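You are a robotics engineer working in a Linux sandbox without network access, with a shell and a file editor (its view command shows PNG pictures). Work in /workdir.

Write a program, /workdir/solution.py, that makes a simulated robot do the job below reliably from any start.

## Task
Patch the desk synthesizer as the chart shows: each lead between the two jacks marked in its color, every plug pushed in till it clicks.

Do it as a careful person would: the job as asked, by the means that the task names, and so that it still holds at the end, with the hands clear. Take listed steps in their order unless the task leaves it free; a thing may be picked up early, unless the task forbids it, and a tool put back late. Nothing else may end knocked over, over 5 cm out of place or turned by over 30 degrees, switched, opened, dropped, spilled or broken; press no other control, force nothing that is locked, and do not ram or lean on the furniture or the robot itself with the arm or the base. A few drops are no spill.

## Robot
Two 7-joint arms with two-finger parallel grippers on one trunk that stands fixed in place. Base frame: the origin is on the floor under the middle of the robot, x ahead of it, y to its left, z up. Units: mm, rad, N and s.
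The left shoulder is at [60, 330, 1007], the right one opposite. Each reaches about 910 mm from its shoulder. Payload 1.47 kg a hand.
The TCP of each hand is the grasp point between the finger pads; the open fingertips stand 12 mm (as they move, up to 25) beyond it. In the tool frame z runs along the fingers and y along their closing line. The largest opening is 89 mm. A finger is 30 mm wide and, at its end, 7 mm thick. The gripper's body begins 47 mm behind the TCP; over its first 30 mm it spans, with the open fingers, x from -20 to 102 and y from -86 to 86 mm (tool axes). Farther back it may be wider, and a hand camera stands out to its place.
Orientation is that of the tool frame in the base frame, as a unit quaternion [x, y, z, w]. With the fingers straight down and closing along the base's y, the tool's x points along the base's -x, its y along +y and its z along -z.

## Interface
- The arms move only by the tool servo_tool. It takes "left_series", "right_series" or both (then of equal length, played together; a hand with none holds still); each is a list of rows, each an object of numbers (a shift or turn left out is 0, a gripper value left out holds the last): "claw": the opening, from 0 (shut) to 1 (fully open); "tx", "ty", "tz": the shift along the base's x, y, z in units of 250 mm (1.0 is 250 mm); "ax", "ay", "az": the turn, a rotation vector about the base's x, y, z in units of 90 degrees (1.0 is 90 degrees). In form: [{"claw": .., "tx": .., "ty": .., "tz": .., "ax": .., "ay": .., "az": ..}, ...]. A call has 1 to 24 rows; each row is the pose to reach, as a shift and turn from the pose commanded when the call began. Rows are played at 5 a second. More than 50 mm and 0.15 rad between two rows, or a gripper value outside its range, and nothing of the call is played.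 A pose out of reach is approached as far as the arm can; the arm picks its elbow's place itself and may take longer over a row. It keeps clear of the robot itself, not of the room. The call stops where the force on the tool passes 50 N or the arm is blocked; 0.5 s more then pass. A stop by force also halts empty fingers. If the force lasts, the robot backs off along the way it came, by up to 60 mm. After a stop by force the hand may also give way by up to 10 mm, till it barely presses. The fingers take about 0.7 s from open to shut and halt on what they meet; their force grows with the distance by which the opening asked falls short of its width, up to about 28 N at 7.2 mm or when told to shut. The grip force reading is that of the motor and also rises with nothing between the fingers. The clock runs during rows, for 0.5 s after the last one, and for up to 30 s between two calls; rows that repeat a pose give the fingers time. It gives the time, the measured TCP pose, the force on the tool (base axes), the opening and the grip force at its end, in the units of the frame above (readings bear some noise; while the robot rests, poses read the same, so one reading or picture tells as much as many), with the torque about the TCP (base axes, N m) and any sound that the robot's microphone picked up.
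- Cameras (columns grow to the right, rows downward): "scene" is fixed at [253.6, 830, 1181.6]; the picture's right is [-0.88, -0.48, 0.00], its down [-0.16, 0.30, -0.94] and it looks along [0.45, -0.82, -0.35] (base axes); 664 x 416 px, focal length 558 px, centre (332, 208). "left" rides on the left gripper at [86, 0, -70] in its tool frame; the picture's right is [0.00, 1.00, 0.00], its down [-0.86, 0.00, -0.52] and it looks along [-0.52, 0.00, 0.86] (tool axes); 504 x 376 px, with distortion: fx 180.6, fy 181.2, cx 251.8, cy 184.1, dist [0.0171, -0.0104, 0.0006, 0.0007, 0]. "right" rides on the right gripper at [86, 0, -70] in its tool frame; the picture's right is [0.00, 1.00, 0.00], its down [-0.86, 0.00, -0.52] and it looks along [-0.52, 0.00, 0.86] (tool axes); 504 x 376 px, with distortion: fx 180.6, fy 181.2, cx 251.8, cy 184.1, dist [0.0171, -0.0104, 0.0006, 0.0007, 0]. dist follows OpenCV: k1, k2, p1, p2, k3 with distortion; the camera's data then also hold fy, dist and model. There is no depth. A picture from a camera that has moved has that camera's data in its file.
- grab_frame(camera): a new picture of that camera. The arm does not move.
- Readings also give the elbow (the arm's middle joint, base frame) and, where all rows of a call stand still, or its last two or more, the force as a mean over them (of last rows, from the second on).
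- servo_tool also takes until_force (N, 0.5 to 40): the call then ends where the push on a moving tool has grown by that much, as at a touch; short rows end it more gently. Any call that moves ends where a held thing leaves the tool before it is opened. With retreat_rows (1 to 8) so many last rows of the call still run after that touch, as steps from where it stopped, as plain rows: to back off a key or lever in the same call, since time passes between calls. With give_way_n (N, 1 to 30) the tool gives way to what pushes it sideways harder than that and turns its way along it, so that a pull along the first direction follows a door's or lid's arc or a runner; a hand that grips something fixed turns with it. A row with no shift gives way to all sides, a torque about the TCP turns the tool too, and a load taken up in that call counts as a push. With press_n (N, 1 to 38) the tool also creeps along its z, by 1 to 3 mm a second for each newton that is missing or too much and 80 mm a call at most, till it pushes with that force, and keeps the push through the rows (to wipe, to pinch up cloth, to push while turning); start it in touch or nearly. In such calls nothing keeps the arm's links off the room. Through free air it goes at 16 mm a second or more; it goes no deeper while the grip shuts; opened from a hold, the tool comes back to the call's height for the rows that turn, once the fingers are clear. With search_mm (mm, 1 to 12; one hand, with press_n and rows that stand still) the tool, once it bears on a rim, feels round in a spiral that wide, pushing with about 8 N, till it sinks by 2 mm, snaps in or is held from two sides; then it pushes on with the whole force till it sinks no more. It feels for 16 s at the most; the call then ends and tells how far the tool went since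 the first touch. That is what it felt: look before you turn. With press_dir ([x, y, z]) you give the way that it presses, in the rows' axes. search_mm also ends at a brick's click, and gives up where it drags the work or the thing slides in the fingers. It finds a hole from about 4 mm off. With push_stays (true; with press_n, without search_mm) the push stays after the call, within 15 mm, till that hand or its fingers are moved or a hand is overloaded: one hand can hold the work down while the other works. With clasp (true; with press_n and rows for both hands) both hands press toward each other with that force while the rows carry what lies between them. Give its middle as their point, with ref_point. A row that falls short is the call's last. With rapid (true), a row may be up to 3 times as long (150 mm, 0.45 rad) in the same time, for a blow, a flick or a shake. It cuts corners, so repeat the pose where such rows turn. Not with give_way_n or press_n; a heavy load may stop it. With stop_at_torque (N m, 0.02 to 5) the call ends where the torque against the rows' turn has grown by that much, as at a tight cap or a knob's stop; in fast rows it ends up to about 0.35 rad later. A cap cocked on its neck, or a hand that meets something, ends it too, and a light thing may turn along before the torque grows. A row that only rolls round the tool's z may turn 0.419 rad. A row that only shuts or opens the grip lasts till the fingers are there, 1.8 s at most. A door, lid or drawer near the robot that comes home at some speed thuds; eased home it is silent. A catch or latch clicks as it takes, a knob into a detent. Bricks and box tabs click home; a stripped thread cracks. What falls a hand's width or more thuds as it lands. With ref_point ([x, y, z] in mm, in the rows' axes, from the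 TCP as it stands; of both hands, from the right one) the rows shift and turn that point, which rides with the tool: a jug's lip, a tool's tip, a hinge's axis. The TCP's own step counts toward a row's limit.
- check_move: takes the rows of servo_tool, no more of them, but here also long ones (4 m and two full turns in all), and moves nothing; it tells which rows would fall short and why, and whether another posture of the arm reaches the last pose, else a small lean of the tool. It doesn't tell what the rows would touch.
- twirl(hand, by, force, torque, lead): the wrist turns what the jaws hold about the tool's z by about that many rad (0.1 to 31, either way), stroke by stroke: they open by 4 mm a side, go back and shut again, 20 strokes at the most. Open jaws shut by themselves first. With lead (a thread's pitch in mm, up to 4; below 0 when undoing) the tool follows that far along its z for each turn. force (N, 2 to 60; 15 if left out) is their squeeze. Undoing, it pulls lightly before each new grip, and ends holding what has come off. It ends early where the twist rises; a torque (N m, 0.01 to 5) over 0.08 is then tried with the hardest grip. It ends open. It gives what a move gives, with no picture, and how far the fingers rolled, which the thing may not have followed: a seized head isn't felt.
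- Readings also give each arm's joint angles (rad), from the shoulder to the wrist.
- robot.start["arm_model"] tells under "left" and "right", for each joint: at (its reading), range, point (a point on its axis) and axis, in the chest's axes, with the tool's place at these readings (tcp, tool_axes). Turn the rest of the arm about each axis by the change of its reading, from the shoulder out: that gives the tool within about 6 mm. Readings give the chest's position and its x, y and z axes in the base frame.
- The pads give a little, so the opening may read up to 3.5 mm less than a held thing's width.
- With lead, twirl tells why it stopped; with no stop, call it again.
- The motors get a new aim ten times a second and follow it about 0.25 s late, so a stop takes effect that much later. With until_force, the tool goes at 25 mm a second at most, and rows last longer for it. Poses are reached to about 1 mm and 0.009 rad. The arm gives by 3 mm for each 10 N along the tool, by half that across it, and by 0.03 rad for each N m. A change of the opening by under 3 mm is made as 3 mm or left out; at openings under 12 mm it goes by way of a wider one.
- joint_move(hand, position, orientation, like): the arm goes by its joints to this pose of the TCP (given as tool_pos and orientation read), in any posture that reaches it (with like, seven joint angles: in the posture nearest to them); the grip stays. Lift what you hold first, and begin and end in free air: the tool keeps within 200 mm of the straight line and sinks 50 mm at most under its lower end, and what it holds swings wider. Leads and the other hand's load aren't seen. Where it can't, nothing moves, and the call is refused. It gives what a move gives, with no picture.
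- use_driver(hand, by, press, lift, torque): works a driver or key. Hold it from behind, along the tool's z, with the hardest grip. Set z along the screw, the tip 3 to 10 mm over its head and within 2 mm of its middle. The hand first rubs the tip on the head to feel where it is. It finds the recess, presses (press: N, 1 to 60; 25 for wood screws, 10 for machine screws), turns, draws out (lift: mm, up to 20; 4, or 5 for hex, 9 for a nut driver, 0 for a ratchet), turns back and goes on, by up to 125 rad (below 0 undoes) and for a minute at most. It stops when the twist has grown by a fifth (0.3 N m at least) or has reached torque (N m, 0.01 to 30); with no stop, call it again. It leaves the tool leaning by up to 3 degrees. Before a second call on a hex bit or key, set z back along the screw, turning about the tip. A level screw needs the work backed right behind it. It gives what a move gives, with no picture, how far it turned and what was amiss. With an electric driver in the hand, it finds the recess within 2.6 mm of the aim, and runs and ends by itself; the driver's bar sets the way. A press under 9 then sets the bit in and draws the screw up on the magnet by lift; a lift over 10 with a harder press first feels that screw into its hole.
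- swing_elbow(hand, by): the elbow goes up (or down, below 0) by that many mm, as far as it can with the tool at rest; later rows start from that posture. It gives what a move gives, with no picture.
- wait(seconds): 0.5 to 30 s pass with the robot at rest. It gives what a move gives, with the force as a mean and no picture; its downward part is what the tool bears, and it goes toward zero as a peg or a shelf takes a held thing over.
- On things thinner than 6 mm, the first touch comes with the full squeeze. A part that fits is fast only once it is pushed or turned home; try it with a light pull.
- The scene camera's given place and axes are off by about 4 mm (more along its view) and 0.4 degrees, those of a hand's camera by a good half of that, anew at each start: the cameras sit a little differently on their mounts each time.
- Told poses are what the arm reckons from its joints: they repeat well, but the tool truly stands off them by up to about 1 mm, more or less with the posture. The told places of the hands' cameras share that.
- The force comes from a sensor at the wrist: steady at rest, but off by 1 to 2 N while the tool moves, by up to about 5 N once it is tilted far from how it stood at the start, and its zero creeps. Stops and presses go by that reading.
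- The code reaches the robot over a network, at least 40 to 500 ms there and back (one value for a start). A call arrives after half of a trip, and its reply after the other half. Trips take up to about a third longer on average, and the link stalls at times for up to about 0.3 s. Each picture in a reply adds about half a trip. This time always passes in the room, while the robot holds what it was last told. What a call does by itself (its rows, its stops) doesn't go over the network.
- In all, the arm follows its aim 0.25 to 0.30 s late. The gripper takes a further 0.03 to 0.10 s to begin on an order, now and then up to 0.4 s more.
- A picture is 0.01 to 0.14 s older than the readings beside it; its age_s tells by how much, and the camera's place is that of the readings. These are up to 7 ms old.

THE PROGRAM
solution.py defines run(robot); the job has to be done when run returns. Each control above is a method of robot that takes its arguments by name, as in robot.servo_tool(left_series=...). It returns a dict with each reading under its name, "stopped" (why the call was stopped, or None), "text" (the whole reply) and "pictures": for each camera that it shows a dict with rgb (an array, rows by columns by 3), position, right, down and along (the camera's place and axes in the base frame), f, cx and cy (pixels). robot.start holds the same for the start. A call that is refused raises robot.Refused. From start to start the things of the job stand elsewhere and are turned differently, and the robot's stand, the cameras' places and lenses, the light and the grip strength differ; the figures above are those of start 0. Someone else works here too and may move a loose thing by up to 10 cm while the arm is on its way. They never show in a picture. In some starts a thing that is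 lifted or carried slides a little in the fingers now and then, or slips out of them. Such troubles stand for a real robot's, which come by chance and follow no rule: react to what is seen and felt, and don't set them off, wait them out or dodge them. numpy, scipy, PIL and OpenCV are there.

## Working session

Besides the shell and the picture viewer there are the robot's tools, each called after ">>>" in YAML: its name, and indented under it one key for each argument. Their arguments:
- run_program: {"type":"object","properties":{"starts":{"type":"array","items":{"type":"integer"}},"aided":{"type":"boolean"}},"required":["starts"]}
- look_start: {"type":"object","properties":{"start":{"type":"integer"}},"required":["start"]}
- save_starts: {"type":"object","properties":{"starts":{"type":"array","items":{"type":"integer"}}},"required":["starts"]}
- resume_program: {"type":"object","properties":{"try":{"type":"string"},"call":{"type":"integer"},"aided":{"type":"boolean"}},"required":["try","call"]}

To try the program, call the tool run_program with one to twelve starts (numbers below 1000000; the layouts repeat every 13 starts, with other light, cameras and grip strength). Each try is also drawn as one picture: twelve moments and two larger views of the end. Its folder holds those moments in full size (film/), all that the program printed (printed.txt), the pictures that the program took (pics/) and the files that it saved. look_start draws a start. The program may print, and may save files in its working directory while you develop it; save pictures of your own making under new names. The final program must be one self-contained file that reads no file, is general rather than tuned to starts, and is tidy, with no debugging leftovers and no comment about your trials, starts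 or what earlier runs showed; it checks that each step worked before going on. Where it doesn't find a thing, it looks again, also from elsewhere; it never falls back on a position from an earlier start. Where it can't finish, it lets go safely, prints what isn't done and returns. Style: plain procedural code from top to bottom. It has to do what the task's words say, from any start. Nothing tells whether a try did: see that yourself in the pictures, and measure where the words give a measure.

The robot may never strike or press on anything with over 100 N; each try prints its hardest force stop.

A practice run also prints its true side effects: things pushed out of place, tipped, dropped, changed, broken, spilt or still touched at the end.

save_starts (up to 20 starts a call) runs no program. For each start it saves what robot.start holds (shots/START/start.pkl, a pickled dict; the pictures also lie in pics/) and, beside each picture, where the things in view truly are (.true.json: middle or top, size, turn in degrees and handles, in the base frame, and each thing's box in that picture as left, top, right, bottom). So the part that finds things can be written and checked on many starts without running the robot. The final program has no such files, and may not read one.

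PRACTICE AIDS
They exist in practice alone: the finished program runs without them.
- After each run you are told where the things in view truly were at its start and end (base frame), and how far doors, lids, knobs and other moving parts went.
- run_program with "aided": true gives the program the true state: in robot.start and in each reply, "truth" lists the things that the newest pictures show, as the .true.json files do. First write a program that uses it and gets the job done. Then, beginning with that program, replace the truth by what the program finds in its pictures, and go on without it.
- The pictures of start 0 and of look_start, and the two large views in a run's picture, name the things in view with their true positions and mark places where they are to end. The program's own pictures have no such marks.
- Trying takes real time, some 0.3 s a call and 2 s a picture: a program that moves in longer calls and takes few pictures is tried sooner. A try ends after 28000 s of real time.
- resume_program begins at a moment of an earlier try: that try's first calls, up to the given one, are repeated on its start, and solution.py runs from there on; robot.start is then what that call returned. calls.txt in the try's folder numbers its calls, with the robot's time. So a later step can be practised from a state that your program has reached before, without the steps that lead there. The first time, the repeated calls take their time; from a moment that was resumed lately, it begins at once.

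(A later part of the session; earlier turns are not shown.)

```bash
cd /workdir && ls && wc -l src/*.py && cat src/p0_head.py src/p4_move.py
```

```text
dev
pics
runs
shots
solution.py
src
src_v1
src_v2
src_v3
start0
sv
v
   96 src/p0_head.py
   81 src/p1_cam.py
  127 src/p2_panel.py
  161 src/p3_plug.py
  152 src/p4_move.py
  587 src/p5_job.py
 1204 total
"""Patch the desk synthesizer as its chart shows.

The hand cameras find the panel and read the chart. For each lead the nearer hand, the holder,
pinches the cable and lifts it, so that both plugs hang pin down. The other hand takes one plug
after the other from the air and pushes it into its jack till it clicks. The holder keeps the
cable up meanwhile and then leans its arch back, away from the jacks that are still open.
Lengths are in mm, forces in N and angles in rad, in the base frame.
"""
import itertools

import cv2
import numpy as np
from scipy.optimize import least_squares
from scipy.sparse.csgraph import dijkstra
from scipy.spatial.distance import cdist
from scipy.spatial.transform import Rotation
import pickle, time  #DBG

UP = np.array([0.0, 0.0, 1.0])
SIDE = {"left": 1, "right": -1}
OTHER = {"left": "right", "right": "left"}

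# The panel, from its middle: to the right, to the back, up. Each module has a back jack and two front jacks.
MODULES = 68.0 * np.arange(-2, 3)
JACKS = np.array([(u + du, v, 0) for u in MODULES for du, v in ((0, -8.5), (-17, -52.5), (17, -52.5))])
SCREWS = np.array([(u + du, v, -0.6) for u in MODULES for du in (-27, 27) for v in (-78.5, 78.5)])
KNOBS = np.array([(u, 41, 0) for u in MODULES])
MARKS = np.vstack([JACKS, SCREWS])
TABLE_HEIGHT = 740.0
PANEL_RISE = 56.7
CHART_SCALE, CHART_LEAN, CHART_RISE = 1.15, np.radians(30), 152.5

# A plug along its axis, from its middle: the end of its sleeve, both ends of its body and its pin's tip.
SLEEVE_END, BODY_BACK, BODY_FRONT, PIN_TIP = -25.5, -15.5, 10.5, 25.5
BODY_RADIUS = 6.0

# How far the fingers lean forward from straight down: to insert a plug and to look around.
WORK_TILT, LEVEL_TILT = np.radians([72, 80])

# Hue (degrees) of each lead's colour, and how far from it the hue may lie.
HUES = {"red": (357, 13), "orange": (27, 15), "yellow": (56, 18), "green": (118, 35), "blue": (219, 20), "purple": (279, 25)}

state = {}


class Trouble(Exception):
    """A step did not work."""


def LOG(*a):  #DBG
    with open('log.txt', 'a') as f:  #DBG
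        print('%6.1f' % state.get('reading', {}).get('time', 0), *[np.round(x, 2).tolist() if isinstance(x, (np.ndarray, float)) else x for x in a], file=f)  #DBG
#DBG
#DBG
# ---------------------------------------------------------------- geometry

def unit(vector):
    return vector / np.linalg.norm(vector, axis=-1, keepdims=True)


def heading(azimuth):
    return np.array([np.cos(azimuth), np.sin(azimuth), 0.0])


def turn(rotation_vector):
    return Rotation.from_rotvec(rotation_vector).as_matrix()


def tilted(azimuth, tilt):
    """Tool axes with the fingers leaning forward from straight down by tilt, the camera on top."""
    along = heading(azimuth) * np.sin(tilt) - UP * np.cos(tilt)
    top = heading(azimuth) * np.cos(tilt) + UP * np.sin(tilt)
    return np.column_stack([top, np.cross(along, top), along])


def board_axes(azimuth, rise=0.0):
    """Rows: to the right, to the back and out of a board whose back is raised by the angle rise."""
    right = heading(azimuth - np.pi / 2)
    back = heading(azimuth) * np.cos(rise) + UP * np.sin(rise)
    return np.array([right, back, np.cross(right, back)])


def on_panel(panel, points):
    """Base coordinates of points on a panel that stands at (x, y, z, azimuth)."""
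    return panel[:3] + np.asarray(points, float) @ board_axes(panel[3])


def on_chart(chart, points):
    """Base coordinates of panel points as drawn on a chart at (x, y, z, azimuth, lean)."""
    return chart[:3] + CHART_SCALE * points @ board_axes(chart[3], np.pi / 2 - chart[4])


def grid(*ranges):
    return np.stack(np.meshgrid(*ranges, indexing="ij"), -1).reshape(-1, len(ranges)).astype(float)


# ---------------------------------------------------------------- the robot

class Spy:  #DBG
    def __init__(self, robot): self.robot = robot  #DBG
    def __getattr__(self, name): return getattr(self.robot, name)  #DBG
    def grab_frame(self, camera):  #DBG
        reply = self.robot.grab_frame(camera=camera); state['truth'] = reply.get('truth'); return reply  #DBG
#DBG
#DBG
# Joint angles with the elbow up and the hand bent up from the forearm, or down from it.
WRIST_RAISED = [0, 0.5, 0, 2.6, 0, -1.3, 0]
WRIST_LOWERED = [0, 0.6, 0, 1.8, 0, 0.8, 0]
ARM_REACH, HAND_LENGTH = 632.0, 258.0


def call(control, **arguments):
    """Use one of the robot's controls and keep its readings."""
    before = {h: opening(h) for h in SIDE}  #DBG
    try:
        state["reading"] = getattr(state["robot"], control)(**arguments)
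    except state["robot"].Refused as refusal:
        raise Trouble(f"the robot refused {control}: {refusal}") from refusal
    state["clicked"] |= any(sound in str(state["reading"].get("heard")) for sound in ("snap", "click"))
    for h in SIDE:  #DBG
        if control == 'servo_tool' and 1 < before[h] < 14 and 'claw' not in str(arguments.get(h + '_series')) and abs(before[h] - opening(h)) > 1.5: LOG('   opening', h, before[h], opening(h))  #DBG
    if state["reading"]["stopped"] or state["reading"].get("heard"):  #DBG
        LOG('   !', control, str(state["reading"]["stopped"])[:90], state["reading"].get("heard"))  #DBG
    return state["reading"]


def pose(hand):
    reading = state["reading"]
    return np.array(reading[hand + "_tool_pos"], float), Rotation.from_quat(reading[hand + "_orientation"]).as_matrix()


def shoulder(hand):
    return np.array([60.0, 330.0 * SIDE[hand], 1007.0])


def force(hand):
    return np.array(state["reading"][hand + "_contact_force"], float)


def opening(hand):
    return state["reading"][hand + "_opening"]


def look(hand, tag=''):
    """A picture from a hand's camera, with the camera where it truly sits as far as that is known."""
    picture = state["robot"].grab_frame(camera=hand)["pictures"][hand]
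    picture = dict(picture, truth=state.pop('truth', None))  #DBG
    view = dict(picture, hand=hand, position=np.array(picture["position"], float),
                axes=np.array([picture["right"], picture["down"], picture["along"]], float))
    state['n'] = state.get('n', 0) + 1  #DBG
    pickle.dump(dict(remounted(view, state["mounts"][hand]), poses={h: pose(h) for h in SIDE}, st={k: v for k, v in state.items() if k not in ('robot', 'reading', 'tables')}, opening={h: opening(h) for h in SIDE}), open('%03d_%s_%s.pkl' % (state['n'], hand[0], tag), 'wb'))  #DBG
    LOG('look', state['n'], hand, tag)  #DBG
    return remounted(view, state["mounts"][hand])


def row(shift, spin=np.zeros(3)):
    return dict(zip(("tx", "ty", "tz", "ax", "ay", "az"), map(float, np.r_[shift / 250, spin / (np.pi / 2)])))


def step_to(hand, position, axes):
    """The shift and the rotation vector that take a hand to a pose."""
    here, now = pose(hand)
    return position - here, Rotation.from_matrix(axes @ now.T).as_rotvec()


def move(targets, speed=200.0, width=None, **options):
    """Take the hands in straight lines to their (position, axes), easing in and out. Gives why it stopped, or None."""
    steps = {hand: step_to(hand, *target) for hand, target in targets.items()}
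    length = max(max(np.linalg.norm(shift) / (speed / 5), np.linalg.norm(spin) / 0.13) for shift, spin in steps.values())
    count = int(np.ceil(1.5 * length)) + 1
    shares = np.linspace(0, 1, count + 1)
    shares = shares ** 2 * (3 - 2 * shares)
    for first in range(0, count, 24):
        series = {hand + "_series": [row(shift * share, spin * share) for share in shares[first + 1:first + 25] - shares[first]]
                  for hand, (shift, spin) in steps.items()}
        if width is not None:
            for rows in series.values():
                rows[0]["claw"] = width / 89
        if call("servo_tool", **series, **options)["stopped"]:
            break
    return state["reading"]["stopped"]


def go(targets, speed=200.0, width=None):
    """Move through free air, and make sure that the hands have arrived."""
    for _ in range(2):
        move(targets, speed, width)
        misses = [step_to(hand, *target) for hand, target in targets.items()]
        if all(np.linalg.norm(shift) < 8 and np.linalg.norm(spin) < 0.08 for shift, spin in misses):
            return
        LOG('short', misses, [state["reading"][h + "_joint angles"] for h in targets])  #DBG
    raise Trouble("a hand could not get to its place")


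def look_from(hand, position, axes, width=None, tag=''):
    go({hand: (position, axes)}, width=width)
    return look(hand, tag)


def set_fingers(hand, width):
    call("servo_tool", **{hand + "_series": [{"claw": width / 89}]})


def holds_plug(hand):
    return 8.0 < opening(hand) < 14.5


def holds_cable(hand):
    return 1.2 < opening(hand) < 5.0


def rest_pose(hand):
    return np.array([540.0, 300.0 * SIDE[hand], 980.0]), tilted(-0.6 * SIDE[hand], LEVEL_TILT)


def bend_arm(hand, axes, like):
    """Bend an arm anew by its joints. The hand swings wide in this, so it is done high up and to the side."""
    for x, y in ((540, 400), (500, 430), (560, 460), (470, 380), (520, 350)):
        aloft = np.array([x, y * SIDE[hand], 1100.0])
        move({hand: (aloft, pose(hand)[1])}, speed=240)
        if np.linalg.norm(pose(hand)[0] - aloft) < 60:
            try:
                call("joint_move", hand=hand, position=aloft.tolist(), like=like, orientation=Rotation.from_matrix(axes).as_quat().tolist())
                LOG('bent', hand, state["reading"][hand + "_joint angles"], state["reading"][hand + "_elbow"])  #DBG
                return
            except Trouble:
                LOG('refused', hand, pose(hand)[0], state["reading"][hand + "_joint angles"])  #DBG
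                continue
    raise Trouble("an arm found no way to its posture")


def take_posture(hand, position, axes, like):
    """Bring an empty hand to a pose, with its arm bent the way it is in the posture like."""
    joints = np.array(state["reading"][hand + "_joint angles"])
    if joints[5] * like[5] < 0 or abs(joints[[0, 2, 4]]).max() > 1.4 or np.linalg.norm(step_to(hand, position, axes)[1]) > 2.2:
        bend_arm(hand, axes, like)
    go({hand: (position, axes)}, speed=240)
    LOG('posture', hand, state["reading"][hand + "_joint angles"], state["reading"][hand + "_elbow"])  #DBG


def rest(hand):
    """Bring an empty hand to its side, elbow and wrist raised: from there the level hand reaches the whole panel."""
    take_posture(hand, *rest_pose(hand), WRIST_RAISED)
    if state["reading"][hand + "_elbow"][2] < 1200:
        call("swing_elbow", hand=hand, by=150)
        LOG('elbow', hand, state["reading"][hand + "_joint angles"], state["reading"][hand + "_elbow"])  #DBG
```

```bash
cd /workdir && cat src/p5_job.py
```

```text
# ---------------------------------------------------------------- finding the things

def look_at_table(hand, outward=350.0, height=950.0):
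    take_posture(hand, np.array([620.0, outward * SIDE[hand], height]), tilted(0, np.radians(35)), WRIST_LOWERED)
    set_fingers(hand, 89)
    state["tables"][hand] = look(hand, 'table')
    return state["tables"][hand]


def front_views(hand, panel):
    """Pictures of the panel from before its front edge, where no cable stands in the hand's way."""
    side = SIDE[hand]
    axes = tilted(panel[3] / 2 - 0.35 * side, np.radians(66))
    views = [look_from(hand, on_panel(panel, [-side * outward, -115, 65]), axes, 89, 'front') for outward in (-60, 30, 120)]
    rest(hand)
    return views


def find_panel(hand, play):
    """The panel's place: roughly from the first viewpoint that shows its design, then closely from its marks."""
    for outward, swing, tilt in ((60, 25, 62), (190, 30, 68), (-60, 35, 68), (300, 40, 72)):
        axes = tilted(np.radians(-swing * SIDE[hand]), np.radians(tilt))
        panel = search_panel(look_from(hand, np.array([540.0, outward * SIDE[hand], 940.0]), axes, 89, 'panel'))
        if panel is not None:
            views = front_views(hand, panel)
            panel = max((fit_panel([view], panel, 18, play) for view in views), key=lambda fit: fit[2])[0]
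            panel, _, count = fit_panel(views, panel, 6, play)
            LOG('found panel', count)  #DBG
            if count >= 15:
                return panel
    raise Trouble("the synthesizer is not to be seen")


def survey():
    """Find the panel, learn how the cameras sit on their mounts, and give the jacks of each colour on the chart."""
    for hand in SIDE:
        look_at_table(hand)
        rest(hand)
    for _ in range(3):
        panel, views = find_panel("left", 1.0), []
        for hand, side in SIDE.items():
            for outward, back, up, swing, tilt in ((110, -20, 50, 10, 55), (0, -20, 90, -25, 55), (-50, -80, 55, -35, 75),
                                                   (70, -70, 45, -15, 72), (50, -60, 115, -10, 85)):
                axes = tilted(panel[3] + np.radians(side * swing), np.radians(tilt))
                views.append(look_from(hand, on_panel(panel, [-side * outward, back, up]), axes, 89, 'sv'))
            rest(hand)
        state["panel"], errors, count = fit_panel(views, panel, 8, 1.0)
        LOG('survey', count)  #DBG
        for view in views[::-1] if count >= 70 else []:
            reading = read_chart(remounted(view, errors[view["hand"]]), table_height())
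            if reading:
                patch, state["chart"] = reading
                state["mounts"] = errors
                return patch
    raise Trouble("the panel and the chart could not be made out")


def table_height():
    return state["panel"][2] - PANEL_RISE


def gap_to_case(points):
    """How far the points lie from the synthesizer, seen from above."""
    flat = (points - state["panel"][:3]) @ board_axes(state["panel"][3])[:2].T
    return np.linalg.norm(np.maximum(abs(flat) - [189, 87], 0), axis=-1)


def choose_hold(lead, view):
    """The best place to pinch a lead on the table: in reach, free, at the right length from a plug, and not missed before."""
    plugs = lying_plugs(view, lead["colour"])
    spots = grid(np.arange(496, 900, 2), np.arange(-720, 721, 2), [table_height() + 2])
    spots, directions, merits = cable_holds([view], lead["colour"], spots[on_open_table(view, spots)])
    if not len(spots):
        return {"merit": -np.inf}
    tilts = np.full(len(spots), 2.0)
    for tilt in np.radians(np.arange(40, 3, -4)):
        wrists = spots + 70 * UP + (HAND_LENGTH + 25) * (np.cos(tilt) * UP - np.sin(tilt) * directions)
        tilts[np.linalg.norm(wrists - shoulder(view["hand"]), axis=1) < ARM_REACH] = tilt
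    lengths, steps = along_cable(spots, np.reshape([plug[0] for plug in plugs], (-1, 3)))
    under_case = np.any((gap_to_case(spots) < 14) & (lengths < 210))
    aheads = np.where(np.sum(steps * directions, 1) < 0, -1, 1)
    merits = merits - ramp(abs(lengths - HOLD_LENGTH), 0, 40) - 0.8 * (lengths > 210) - 0.15 * (aheads < 0)
    merits = merits - 1.5 * ramp(gap_to_case(spots), 50, 32) - tilts ** 2
    for spot in lead["missed"]:
        merits = merits - 0.7 * (np.linalg.norm(spots - spot, axis=1) < 15)
    best = merits.argmax()
    LOG('hold', view['hand'], lead["colour"], merits[best], lengths[best], gap_to_case(spots[best]), np.degrees(tilts[best]), aheads[best], under_case, spots[best], directions[best])  #DBG
    return {"merit": merits[best] + 3 * (min(plugs[0][2], 0.85) - 0.85 if plugs else -0.25), "spot": spots[best],
            "direction": directions[best], "tilt": tilts[best], "ahead": aheads[best], "under case": under_case,
            "fits": abs(lengths[best] - HOLD_LENGTH) < 28, "seen from": view["position"]}


def find_hold(lead):
    """The hand that can pinch a lead, and where. Each hand looks from several places if need be."""
    for hand in sorted(SIDE, key=lambda hand: -choose_hold(lead, state["tables"][hand])["merit"]):
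        for outward, height, least in ((350, 950, 0.1), (470, 950, -0.2), (220, 1030, -0.4), (380, 1000, -1.8)):
            hold = choose_hold(lead, look_at_table(hand, outward, height))
            if hold["merit"] > least:
                return hand, hold
        rest(hand)
    raise Trouble("the lead is not to be seen on the table")


def watching_pose(place, azimuth, distance):
    """The pose from which a hand's camera sees a place, with the TCP that far from it."""
    return place - distance * heading(azimuth) + (10 + 0.25 * distance) * UP, tilted(azimuth, LEVEL_TILT)


def watch(hand, place, azimuth, distance, tag=''):
    return look_from(hand, *watching_pose(place, azimuth, distance), 70, tag)


def find_hanging(hand, colour, place, span, azimuth):
    """Middle and axis of the lowest plug that hangs within span of a place, once it is still."""
    for attempt in range(4):
        views = [watch(hand, place, azimuth + swing + attempt % 2 * np.sign(azimuth) / 6, 115, 'far_' + colour) for swing in (0.3, -0.3)]
        plug = hanging_plug(views, colour, place, span)
        if plug:
            views = [watch(hand, plug[0], azimuth + swing, 65, 'close_' + colour) for swing in (-0.4, 0.4, 0)]
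            plug = hanging_plug(views, colour, plug[0], (24, 24, 15))
            if plug and plug[2] < 0.1 + 0.02 * attempt:
                return plug[:2]
        call("wait", seconds=2)
    raise Trouble("no hanging plug is to be seen")


# ---------------------------------------------------------------- holding the cable

# Where a pinched cable lies in the tool frame, and how far from a plug's middle it is best pinched.
PINCH = np.array([-5.0, 0.0, 22.0])
HOLD_LENGTH = 133.0


def pinch_point(hand):
    position, axes = pose(hand)
    return position + axes @ PINCH


def pinching_pose(spot, direction, tilt):
    """The pose in which the fingertips stand on both sides of a cable: on the table, or well below a raised cable."""
    axes = tilted(np.arctan2(direction[1], direction[0]), tilt)
    return np.append(spot[:2], max(spot[2] - 14, table_height())) - 5 * direction - axes @ [-15, 0, 25], axes


def holding_pose(lead, point):
    """The pose in which the holder has its cable at a point, with the shorter end toward the other hand."""
    side = SIDE[lead["holder"]]
    for tilt in np.radians(np.arange(30, 76, 3)):
        along = tilted(np.radians(-30 * side), tilt)[:, 2]
        if np.linalg.norm(point - shoulder(lead["holder"]) - (HAND_LENGTH + PINCH[2]) * along) < ARM_REACH - 10:
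            break
    across = lead["ahead"] * unit(np.cross(along, heading(np.radians(-80 * side))))
    axes = np.column_stack([np.cross(across, along), across, along])
    return point - axes @ PINCH, axes


def hanging_point(hand):
    """Where a holder shows its lead to the other hand."""
    return np.array([650.0, 30.0 * SIDE[hand], 1240.0])


def pinch(hand, colour, hold):
    """Find a cable's place and height from close by, and shut the fingertips on it. Tells whether they have it."""
    spot, direction = hold["spot"], hold["direction"]
    position, axes = pinching_pose(spot, direction, hold["tilt"])
    go({hand: (position + 130 * UP, axes)}, width=30)
    views = [look_from(hand, position + 65 * UP + shift * axes[:, 1], axes, None, 'near_' + colour) for shift in (-25, 25, 0)]
    sight = (hold["seen from"] - spot) / (hold["seen from"] - spot)[2]
    nearby = grid(np.arange(-6, 7, 3), np.arange(-9, 10), np.arange(0, 43, 3)) @ [direction, np.cross(UP, direction), sight]
    spots, directions, merits = cable_holds(views, colour, spot + nearby)
    LOG('near0', len(spots), float(merits.max(initial=-9)))  #DBG
    if not np.any(merits > -0.3):
        return False
    best = np.argmax(merits + spots[:, 2] / 100)
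    LOG('near', spots[best] - spot, directions[best], merits[best])  #DBG
    position, axes = pinching_pose(spots[best], directions[best] * np.sign(directions[best] @ direction), hold["tilt"])
    go({hand: (position + 45 * UP, axes)}, width=14)
    go({hand: (position + 8 * UP, axes)}, speed=80)
    for _ in range(2):
        move({hand: (position - 4 * UP, axes)}, until_force=2.5)
        LOG('touch', pose(hand)[0] - position, force(hand))  #DBG
        if pose(hand)[0][2] < position[2] + 1.8:
            set_fingers(hand, 0)
            break
    LOG('picked', opening(hand))  #DBG
    return holds_cable(hand)


def lift_lead(lead):
    """Take a lead off the table by its cable, so that its plugs hang beside the panel."""
    hand, hold = find_hold(lead)
    if not pinch(hand, lead["colour"], hold):
        lead["missed"].append(hold["spot"])
        set_fingers(hand, 16)
        go({hand: (pose(hand)[0] + 130 * UP, pose(hand)[1])})
        raise Trouble("the fingers missed the cable")
    lead.update(holder=hand, ahead=hold["ahead"], missed=[], tries=3 * hold["fits"])
    position, axes = pose(hand)
    go({hand: (position + 45 * UP, axes)}, speed=100)
    if hold["under case"]:
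        # Drawn out sideways, a cable that runs under the case does not drag it along.
        go({hand: (position + 60 * UP + [0, 180 * SIDE[hand], 0], axes)}, speed=80)
    LOG('raised', opening(hand), force(hand))  #DBG
    outward = max(pose(hand)[0][1] * SIDE[hand], state["panel"][1] * SIDE[hand] + 270)
    for height in (1000, 1240):
        go({hand: holding_pose(lead, np.array([620.0, outward * SIDE[hand], height]))}, speed=160)
        if not holds_cable(hand):
            raise Trouble("the cable has slipped out")
    look(hand, 'up_' + lead['colour'])  #DBG
    LOG('lifted', opening(hand), force(hand), state["reading"][hand + "_joint angles"])  #DBG
    if lead["colour"] in state['lay']:  #DBG
        state['lay'].remove(lead["colour"]); lead["tries"] = 0; hold["fits"] = False  #DBG
    if not hold["fits"]:
        raise Trouble("it has to be laid out and taken again")
    rest(OTHER[hand])


def over_panel(right, back, up):
    """A direction given in the panel's axes."""
    return unit(np.array([right, back, up], float) @ board_axes(state["panel"][3]))


def sleeve_top(jack):
    return on_panel(state["panel"], JACKS[jack] + (BODY_FRONT - SLEEVE_END) * UP)


def support_pose(lead, sleeve, way):
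    """The holder's pose that keeps the cable up from a plug's sleeve, as nearly along way as the seated end allows."""
    point = sleeve + lead["legs"][-1] * way
    if len(lead["legs"]) == 2:
        seated = sleeve_top(lead["seated"][0])
        for share in np.linspace(0, 1, 41):
            point = sleeve + lead["legs"][1] * unit((1 - share) * way + share * unit(seated - sleeve))
            if np.linalg.norm(point - seated) < lead["legs"][0]:
                break
    return holding_pose(lead, point)


def lean_back(lead):
    """Bend the arch of a plugged lead toward the panel's back, and let it go where it no longer springs into the fingers."""
    hand = lead["holder"]
    for up in (0.45, 1.1) if holds_cable(hand) else ():
        go({hand: support_pose(lead, sleeve_top(lead["seated"][-1]), over_panel(-0.3 * SIDE[hand], 1, up))}, speed=100)
    release_cable(lead)


def release_cable(lead):
    """Open the holder, draw it off the cable with care, and bring it to its side."""
    hand, lead["holder"] = lead["holder"], None
    set_fingers(hand, 30)
    position, axes = pose(hand)
    look(hand, 'open_' + lead['colour'])  #DBG
    if state.get('dip') and lead["seated"]:  #DBG
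        move({hand: (position + 25 * axes[:, 2] + 10 * UP, axes)}, until_force=5); look(hand, 'dip_' + lead['colour'])  #DBG
    clear = np.append(position[:2] - 100 * axes[:2, 2], max(position[2] + 40, 1020))
    for _ in range(3):
        if not lead["seated"] or not move({hand: (clear, axes)}, until_force=3.5):
            break
        # The arch has caught on a finger. It slides off once its plugs lie straight ahead of the wide open hand.
        LOG('HOOKED', pose(hand)[0], force(hand))  #DBG
        look(hand, 'hook_' + lead['colour']); look(OTHER[hand], 'hook_' + lead['colour'])  #DBG
        foot = np.mean([sleeve_top(jack) for jack in lead["seated"]], 0)
        move({hand: (foot - 110 * axes[:, 2] + 15 * UP, axes)}, speed=60, width=89)
        look(hand, 'unhook_' + lead['colour']); look(OTHER[hand], 'unhook_' + lead['colour'])  #DBG
        clear = foot - 240 * axes[:, 2] + 15 * UP
    go({hand: (np.append(clear[:2], max(clear[2], 1020)), axes)}, speed=150)
    go({hand: (np.array([600.0, 350.0 * SIDE[hand], 1030.0]), tilted(0, np.radians(35)))})


def free_lane(hand):
    """The y of the barest strip of table at a hand's side, as that hand last saw it."""
    view = state["tables"][hand]
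    lanes = state["panel"][1] + SIDE[hand] * np.arange(290, 501, 10)
    strips = grid(np.arange(540, 800, 3), np.arange(-45, 46, 3), [table_height()]) + np.outer(lanes, [0, 1, 0])[:, None]
    warmths = sample(warmth(view), view, strips)
    return lanes[np.sum(sample(lead_map(view), view, strips) + 0.3 * (abs(warmths - np.median(warmths)) > 0.4), 1).argmin()]


def put_down(hand):
    """Drag the lead that hangs from a hand out along a free strip of the table, so that it lies without kinks, and let it go."""
    y = free_lane(hand)
    position, axes = pose(hand)
    along = tilted(np.arctan2(y - shoulder(hand)[1], 700), np.radians(50))[:, 2]
    LOG('put down', y)  #DBG
    go({hand: (np.append(position[:2], 1200), axes)}, speed=130)
    axes = Rotation.align_vectors([along], [axes[:, 2]])[0].as_matrix() @ axes
    for x, height in ((640, 460), (790, 310), (700, 215), (615, 135), (540, 60)):
        go({hand: (np.array([x, y, table_height() + height]), axes)}, speed=130)
    look(hand, 'laid')  #DBG
    set_fingers(hand, 30)
    go({hand: (pose(hand)[0] - 50 * along + 30 * UP, axes)}, speed=100)


# ---------------------------------------------------------------- inserting a plug

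# Where a plug's middle is held for inserting it: ahead of the TCP and below it.
GRIP_AHEAD, GRIP_BELOW = 10.0, 15.0
PIN_LENGTH = PIN_TIP - BODY_FRONT


def catching_pose(middle, axis, azimuth):
    """The pose in which the fingers take a hanging plug, level enough for the camera to pass its cable, the wrist off the table."""
    lean = np.cross(-UP, axis)
    leaning = turn(lean * np.arcsin(np.linalg.norm(lean)) / max(np.linalg.norm(lean), 1e-9))
    pitch = np.arcsin(axis @ heading(azimuth))
    wrist_clear = np.arccos(max(table_height() + 135 - middle[2], -HAND_LENGTH) / HAND_LENGTH)
    tilt = min(WORK_TILT + np.clip(-pitch, 0, 0.1), wrist_clear - pitch)
    return middle + leaning @ (GRIP_BELOW * UP - GRIP_AHEAD * heading(azimuth)), leaning @ tilted(azimuth, tilt)


def catch(lead):
    """Take the next plug of the held lead from the air, and note how long its end of the cable is."""
    holder, hand = lead["holder"], OTHER[lead["holder"]]
    azimuth = -0.7 * SIDE[hand]
    if lead["seated"]:
        first, length = lead["seated"][0], lead["legs"][0]
        offset = np.array([-15 * SIDE[hand], -85 - JACKS[first, 1]])
        point = sleeve_top(first) + length * over_panel(*offset, np.sqrt(length ** 2 - offset @ offset))
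        place, span = point + [0, 35 * SIDE[hand], length - 315], (60, 60, 45)
    else:
        point = hanging_point(holder)
        place, span = point - 223 * UP, (80, 80, 60)
        go({holder: holding_pose(lead, point)}, speed=160)
    go({holder: holding_pose(lead, point), hand: watching_pose(place, azimuth + 0.3, 115)}, speed=140)
    if not holds_cable(holder):
        raise Trouble("the cable has slipped out")
    middle, axis = find_hanging(hand, lead["colour"], place, span, azimuth)
    length = np.linalg.norm(middle + SLEEVE_END * axis - pinch_point(holder)) - 5
    lead["legs"][len(lead["seated"]):] = [length]
    LOG('legs', np.array(lead['legs']))  #DBG
    if not lead["seated"] and not 165 < length < 234:
        lead["tries"] = 0
        raise Trouble("it has to be laid out and taken again")
    position, axes = catching_pose(middle, axis, azimuth)
    go({hand: (position - 45 * heading(azimuth), axes)}, width=30)
    go({hand: (position, axes)}, speed=100)
    set_fingers(hand, 0)
    position, axes = pose(hand)
    LOG('caught', opening(hand), (middle - position) @ axes, axis @ axes, 'from pinch', middle - pinch_point(holder), axis)  #DBG
    if not holds_plug(hand):
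        raise Trouble("the fingers missed the plug")
    state["held"][hand] = (middle - position) @ axes * [1, 0, 1], unit(axis @ axes * [1, 0, 1])


def plug_pose(hand, tip, azimuth):
    """The pose in which a hand holds its plug upright with the pin's tip at a place."""
    middle, axis = state["held"][hand]
    axes = tilted(azimuth, np.arctan2(-axis[0], axis[2]))
    return tip + PIN_TIP * UP - axes @ middle, axes


def work_azimuth(hand, jack):
    """The way in which a hand points at a jack: as nearly from the front as the arm reaches."""
    for inward in np.radians([15, 20, 25, 30, 35]):
        azimuth = state["panel"][3] / 2 - SIDE[hand] * inward
        wrist = on_panel(state["panel"], JACKS[jack] + 26 * UP) - (HAND_LENGTH + GRIP_AHEAD) * tilted(azimuth, WORK_TILT)[:, 2]
        if np.linalg.norm(wrist - shoulder(hand)) < ARM_REACH - 15:
            break
    return azimuth


def carry(lead, tip, azimuth, follow=0.0):
    """Bring the held plug's tip to a place. The holder comes along and stands ready for the plug to sink by follow."""
    holder, hand = lead["holder"], OTHER[lead["holder"]]
    way = over_panel(0.1 * SIDE[hand], 0.12, 1)
    if lead["seated"]:
        # However short this end is, the holder stays far enough aside and back to leave room for the other hand's camera.
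        way = over_panel(30 * SIDE[hand], 20, np.sqrt(max(lead["legs"][1], 45) ** 2 - 30 ** 2 - 20 ** 2))
    go({hand: plug_pose(hand, tip, azimuth), holder: support_pose(lead, tip + (PIN_TIP - SLEEVE_END - follow) * UP, way)}, speed=140)
    if not holds_plug(hand):
        raise Trouble("the plug has slipped out")
    if not lead["seated"] and not holds_cable(holder):
        raise Trouble("the cable has slipped out")


def aim(lead, jack, azimuth):
    """Bring the held plug just over a jack. Gives the jack's place as the same hand's camera sees it between the fingers."""
    hand, panel = OTHER[lead["holder"]], state["panel"]
    hole = on_panel(panel, JACKS[jack])
    carry(lead, on_panel(panel, [JACKS[jack, 0], -90, max(pose(hand)[0][2] - hole[2] - 140, 65)]), azimuth)
    carry(lead, hole + 50 * UP, azimuth)
    holes = find_holes(look(hand, 'above_' + lead['colour']), panel, 0.45)
    gaps = np.linalg.norm(holes - hole, axis=1)
    LOG('hole', holes[gaps.argmin()] - hole if len(holes) else None, len(holes))  #DBG
    if np.any(gaps < 3.5):
        hole = holes[gaps.argmin()]
    elif jack not in lead["hidden"]:
        lead["hidden"].append(jack)
        raise Trouble("the jack does not show at its place")
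    carry(lead, hole + 12 * UP, azimuth, 12 + PIN_LENGTH)
    look(hand, 'hover_' + lead['colour'])  #DBG
    return hole


def push(hand, free, limit, lowest):
    """Push straight down, giving way to side forces, till a click, a force limit or a lowest height of the TCP."""
    axes = pose(hand)[1]
    for _ in range(16):
        load = force(hand) - free
        if state["clicked"] or load[2] > limit or pose(hand)[0][2] < lowest:
            break
        shift, spin = np.array([0.2 * load[0], 0.2 * load[1], -3.5]), step_to(hand, pose(hand)[0], axes)[1]
        call("servo_tool", **{hand + "_series": [row(shift / 2, spin / 2), row(shift, spin)]})
        LOG('push', pose(hand)[0] - state['seat'], force(hand) - free)  #DBG


def ease(hand, free):
    """Give way till the hand barely presses."""
    for _ in range(5):
        load = force(hand) - free
        if np.linalg.norm(load) < 4:
            break
        call("servo_tool", **{hand + "_series": [row(load * [0.2, 0.2, 0.5])]})


def enter(hand, hole, azimuth):
    """Lower the pin into its hole, feeling for it if it lands on the rim. Gives whether it is in, and the force on the free hand."""
    for _ in range(2):
        move({hand: plug_pose(hand, hole + 3 * UP, azimuth)})
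    call("wait", seconds=0.5)
    free, rim = force(hand), plug_pose(hand, hole, azimuth)[0][2]
    move({hand: plug_pose(hand, hole - 8 * UP, azimuth)}, speed=20, until_force=6)
    LOG('down', pose(hand)[0] - state['seat'], force(hand) - free)  #DBG
    touch = pose(hand)[0][2]

    def inside():
        return state["clicked"] or pose(hand)[0][2] < max(rim - 7.5, min(rim - 3, touch - 2.3))

    if touch < rim - 2:
        push(hand, free, 8, rim - 8)
    if not inside():
        ease(hand, free)
        call("servo_tool", **{hand + "_series": [{}] * 10}, press_n=9, search_mm=5, press_dir=[0, 0, -1])
        LOG('search', pose(hand)[0] - state['seat'], force(hand) - free)  #DBG
    return inside(), free


def press_home(hand, free, seat, axes):
    """Push an entered plug on till it clicks. seat is the TCP's height with the plug home."""
    push(hand, free, 25, seat - 4)
    ease(hand, free)
    for _ in range(3):
        if not state["clicked"]:
            # Shut on the sleeve, the fingers bear on the body's shoulder and cannot slide along the plug.
            set_fingers(hand, 20)
            move({hand: (np.append(pose(hand)[0][:2], seat + 28), axes)}, speed=80)
            set_fingers(hand, 0)
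            LOG('shoulder', opening(hand))  #DBG
            push(hand, free, 40, seat + 10)
            ease(hand, free)


def insert(lead, jack):
    """Push the held plug into a jack till it clicks, and draw the hand back."""
    hand = OTHER[lead["holder"]]
    azimuth = work_azimuth(hand, jack)
    hole = aim(lead, jack, azimuth)
    seat, axes = plug_pose(hand, hole - PIN_LENGTH * UP, azimuth)
    state["clicked"] = False
    state['seat'] = seat  #DBG
    # The fingers centre the plug between them, so only its place along them is in doubt.
    for ahead in (0, -6, 6):
        entered, free = enter(hand, hole + ahead * heading(azimuth), azimuth)
        if entered:
            break
        move({hand: (pose(hand)[0] + 10 * UP, axes)})
    else:
        carry(lead, hole + 50 * UP, azimuth)
        raise Trouble("the pin did not find its hole")
    lead["seated"].append(jack)
    press_home(hand, free, seat[2], axes)
    if state["clicked"]:
        lead["clicked"].append(jack)
    set_fingers(hand, 20)
    position = pose(hand)[0]
    go({hand: (position - 45 * heading(azimuth) + 8 * UP, axes)}, speed=100)
    go({hand: (position - 110 * heading(azimuth) + 70 * UP, axes)})


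# ---------------------------------------------------------------- the job

def back_out(lead):
    """Free the working hand. Hold the lead up for another try, or lay it back on the table if this hold is no good."""
    holder, hand = lead["holder"], OTHER[lead["holder"]]
    lead["tries"] -= 1
    if not holds_cable(holder):
        release_cable(lead)
        if holds_plug(hand) and not lead["seated"]:
            put_down(hand)
    set_fingers(hand, 30)
    position, axes = pose(hand)
    go({hand: (position - 70 * unit(axes[:, 2] * [1, 1, 0]) + 30 * UP, axes)}, speed=120)
    rest(hand)
    if not lead["holder"]:
        return
    if len(lead["seated"]) == 1:
        point = sleeve_top(lead["seated"][0]) + (lead["legs"][0] - 15) * over_panel(-0.3 * SIDE[holder], 0.15, 1)
        go({holder: holding_pose(lead, point)}, speed=100)
    elif not lead["seated"] and lead["tries"] > 0:
        go({holder: holding_pose(lead, hanging_point(holder))}, speed=130)
    elif not lead["seated"]:
        put_down(holder)
        release_cable(lead)


def patch_lead(colour, jacks):
    """Put both plugs of a lead into their jacks, the one on the holder's side first. Gives the jacks in which a plug clicked."""
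    lead = {"colour": colour, "holder": None, "seated": [], "clicked": [], "legs": [], "missed": [], "hidden": []}
    state['lead'] = lead  #DBG
    for _ in range(12):
        try:
            if lead["holder"]:
                hand = OTHER[lead["holder"]]
                back_out(lead)
                state["panel"] = find_panel(hand, 0.2)
            if lead["seated"] and not lead["holder"]:
                break
            if not lead["holder"]:
                lift_lead(lead)
            for jack in jacks[::SIDE[lead["holder"]]]:
                if jack not in lead["seated"]:
                    catch(lead)
                    insert(lead, jack)
            hand = OTHER[lead["holder"]]
            lean_back(lead)
            look(hand, 'end_' + colour)  #DBG
            rest(hand)
            break
        except Trouble as trouble:
            print(f"{colour} lead: {trouble}")
            LOG('TROUBLE', colour, str(trouble), opening('left'), opening('right'))  #DBG
            look('left', 'trouble'); look('right', 'trouble')  #DBG
    if lead["holder"]:
        lead["tries"] = 0
        back_out(lead)
    if lead["holder"]:
        lean_back(lead)
    return lead["clicked"]


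def next_colour(patch):
    """The lead to do next. A module's back jack has to be filled before its front jacks, which hide it from the hand."""
    def rank(colour):
        backs = {jack // 3 for other in patch if other != colour for jack in patch[other] if jack % 3 == 0}
        blocking = any(jack // 3 in backs for jack in patch[colour])
        return blocking, all(jack % 3 for jack in patch[colour]), np.ptp(JACKS[patch[colour], 0])

    return min(patch, key=rank)


def plugs_seen(patch):
    """The jacks in which, seen from both sides, a plug of the chart's colour stands."""
    for hand in SIDE:
        rest(hand)
    views = [view for hand in SIDE for view in front_views(hand, state["panel"])]
    panel = fit_panel(views, state["panel"], 12, 0.2)[0]
    seen = set()
    for colour, jacks in patch.items():
        maps = [colour_map(view, colour) for view in views]
        for jack in jacks:
            body = on_panel(panel, JACKS[jack] + np.outer([6, 11, 16, 21], UP))
            if sum(sample(image, view, body).mean() > 0.5 for image, view in zip(maps, views)) >= 2:
                seen.add(jack)
    return seen


def run(robot):
    state.update(robot=robot, reading=robot.start, mounts={hand: np.zeros(6) for hand in SIDE}, tables={}, held={}, clicked=False)
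    state["robot"] = Spy(robot)  #DBG
    state.update(dip=False, lay=[])  #DBG
    patch, done = {}, set()
    try:
        patch = survey()
        waiting = dict(patch)
        while waiting:
            colour = next_colour(waiting)
            done.update(patch_lead(colour, waiting.pop(colour)))
        done &= plugs_seen(patch)
    except Trouble as trouble:
        LOG('TROUBLE fatal', str(trouble))  #DBG
        print(f"Stopped: {trouble}.")
        call("servo_tool", left_series=[{"claw": 0.5}], right_series=[{"claw": 0.5}])
    missing = [f"{colour} lead ({len(done & set(jacks))} of 2 plugs in)" for colour, jacks in patch.items() if not done >= set(jacks)]
    if missing or not patch:
        print("Not done:", ", ".join(missing) or "all leads")
    else:
        print("All leads are patched as the chart shows.")
```

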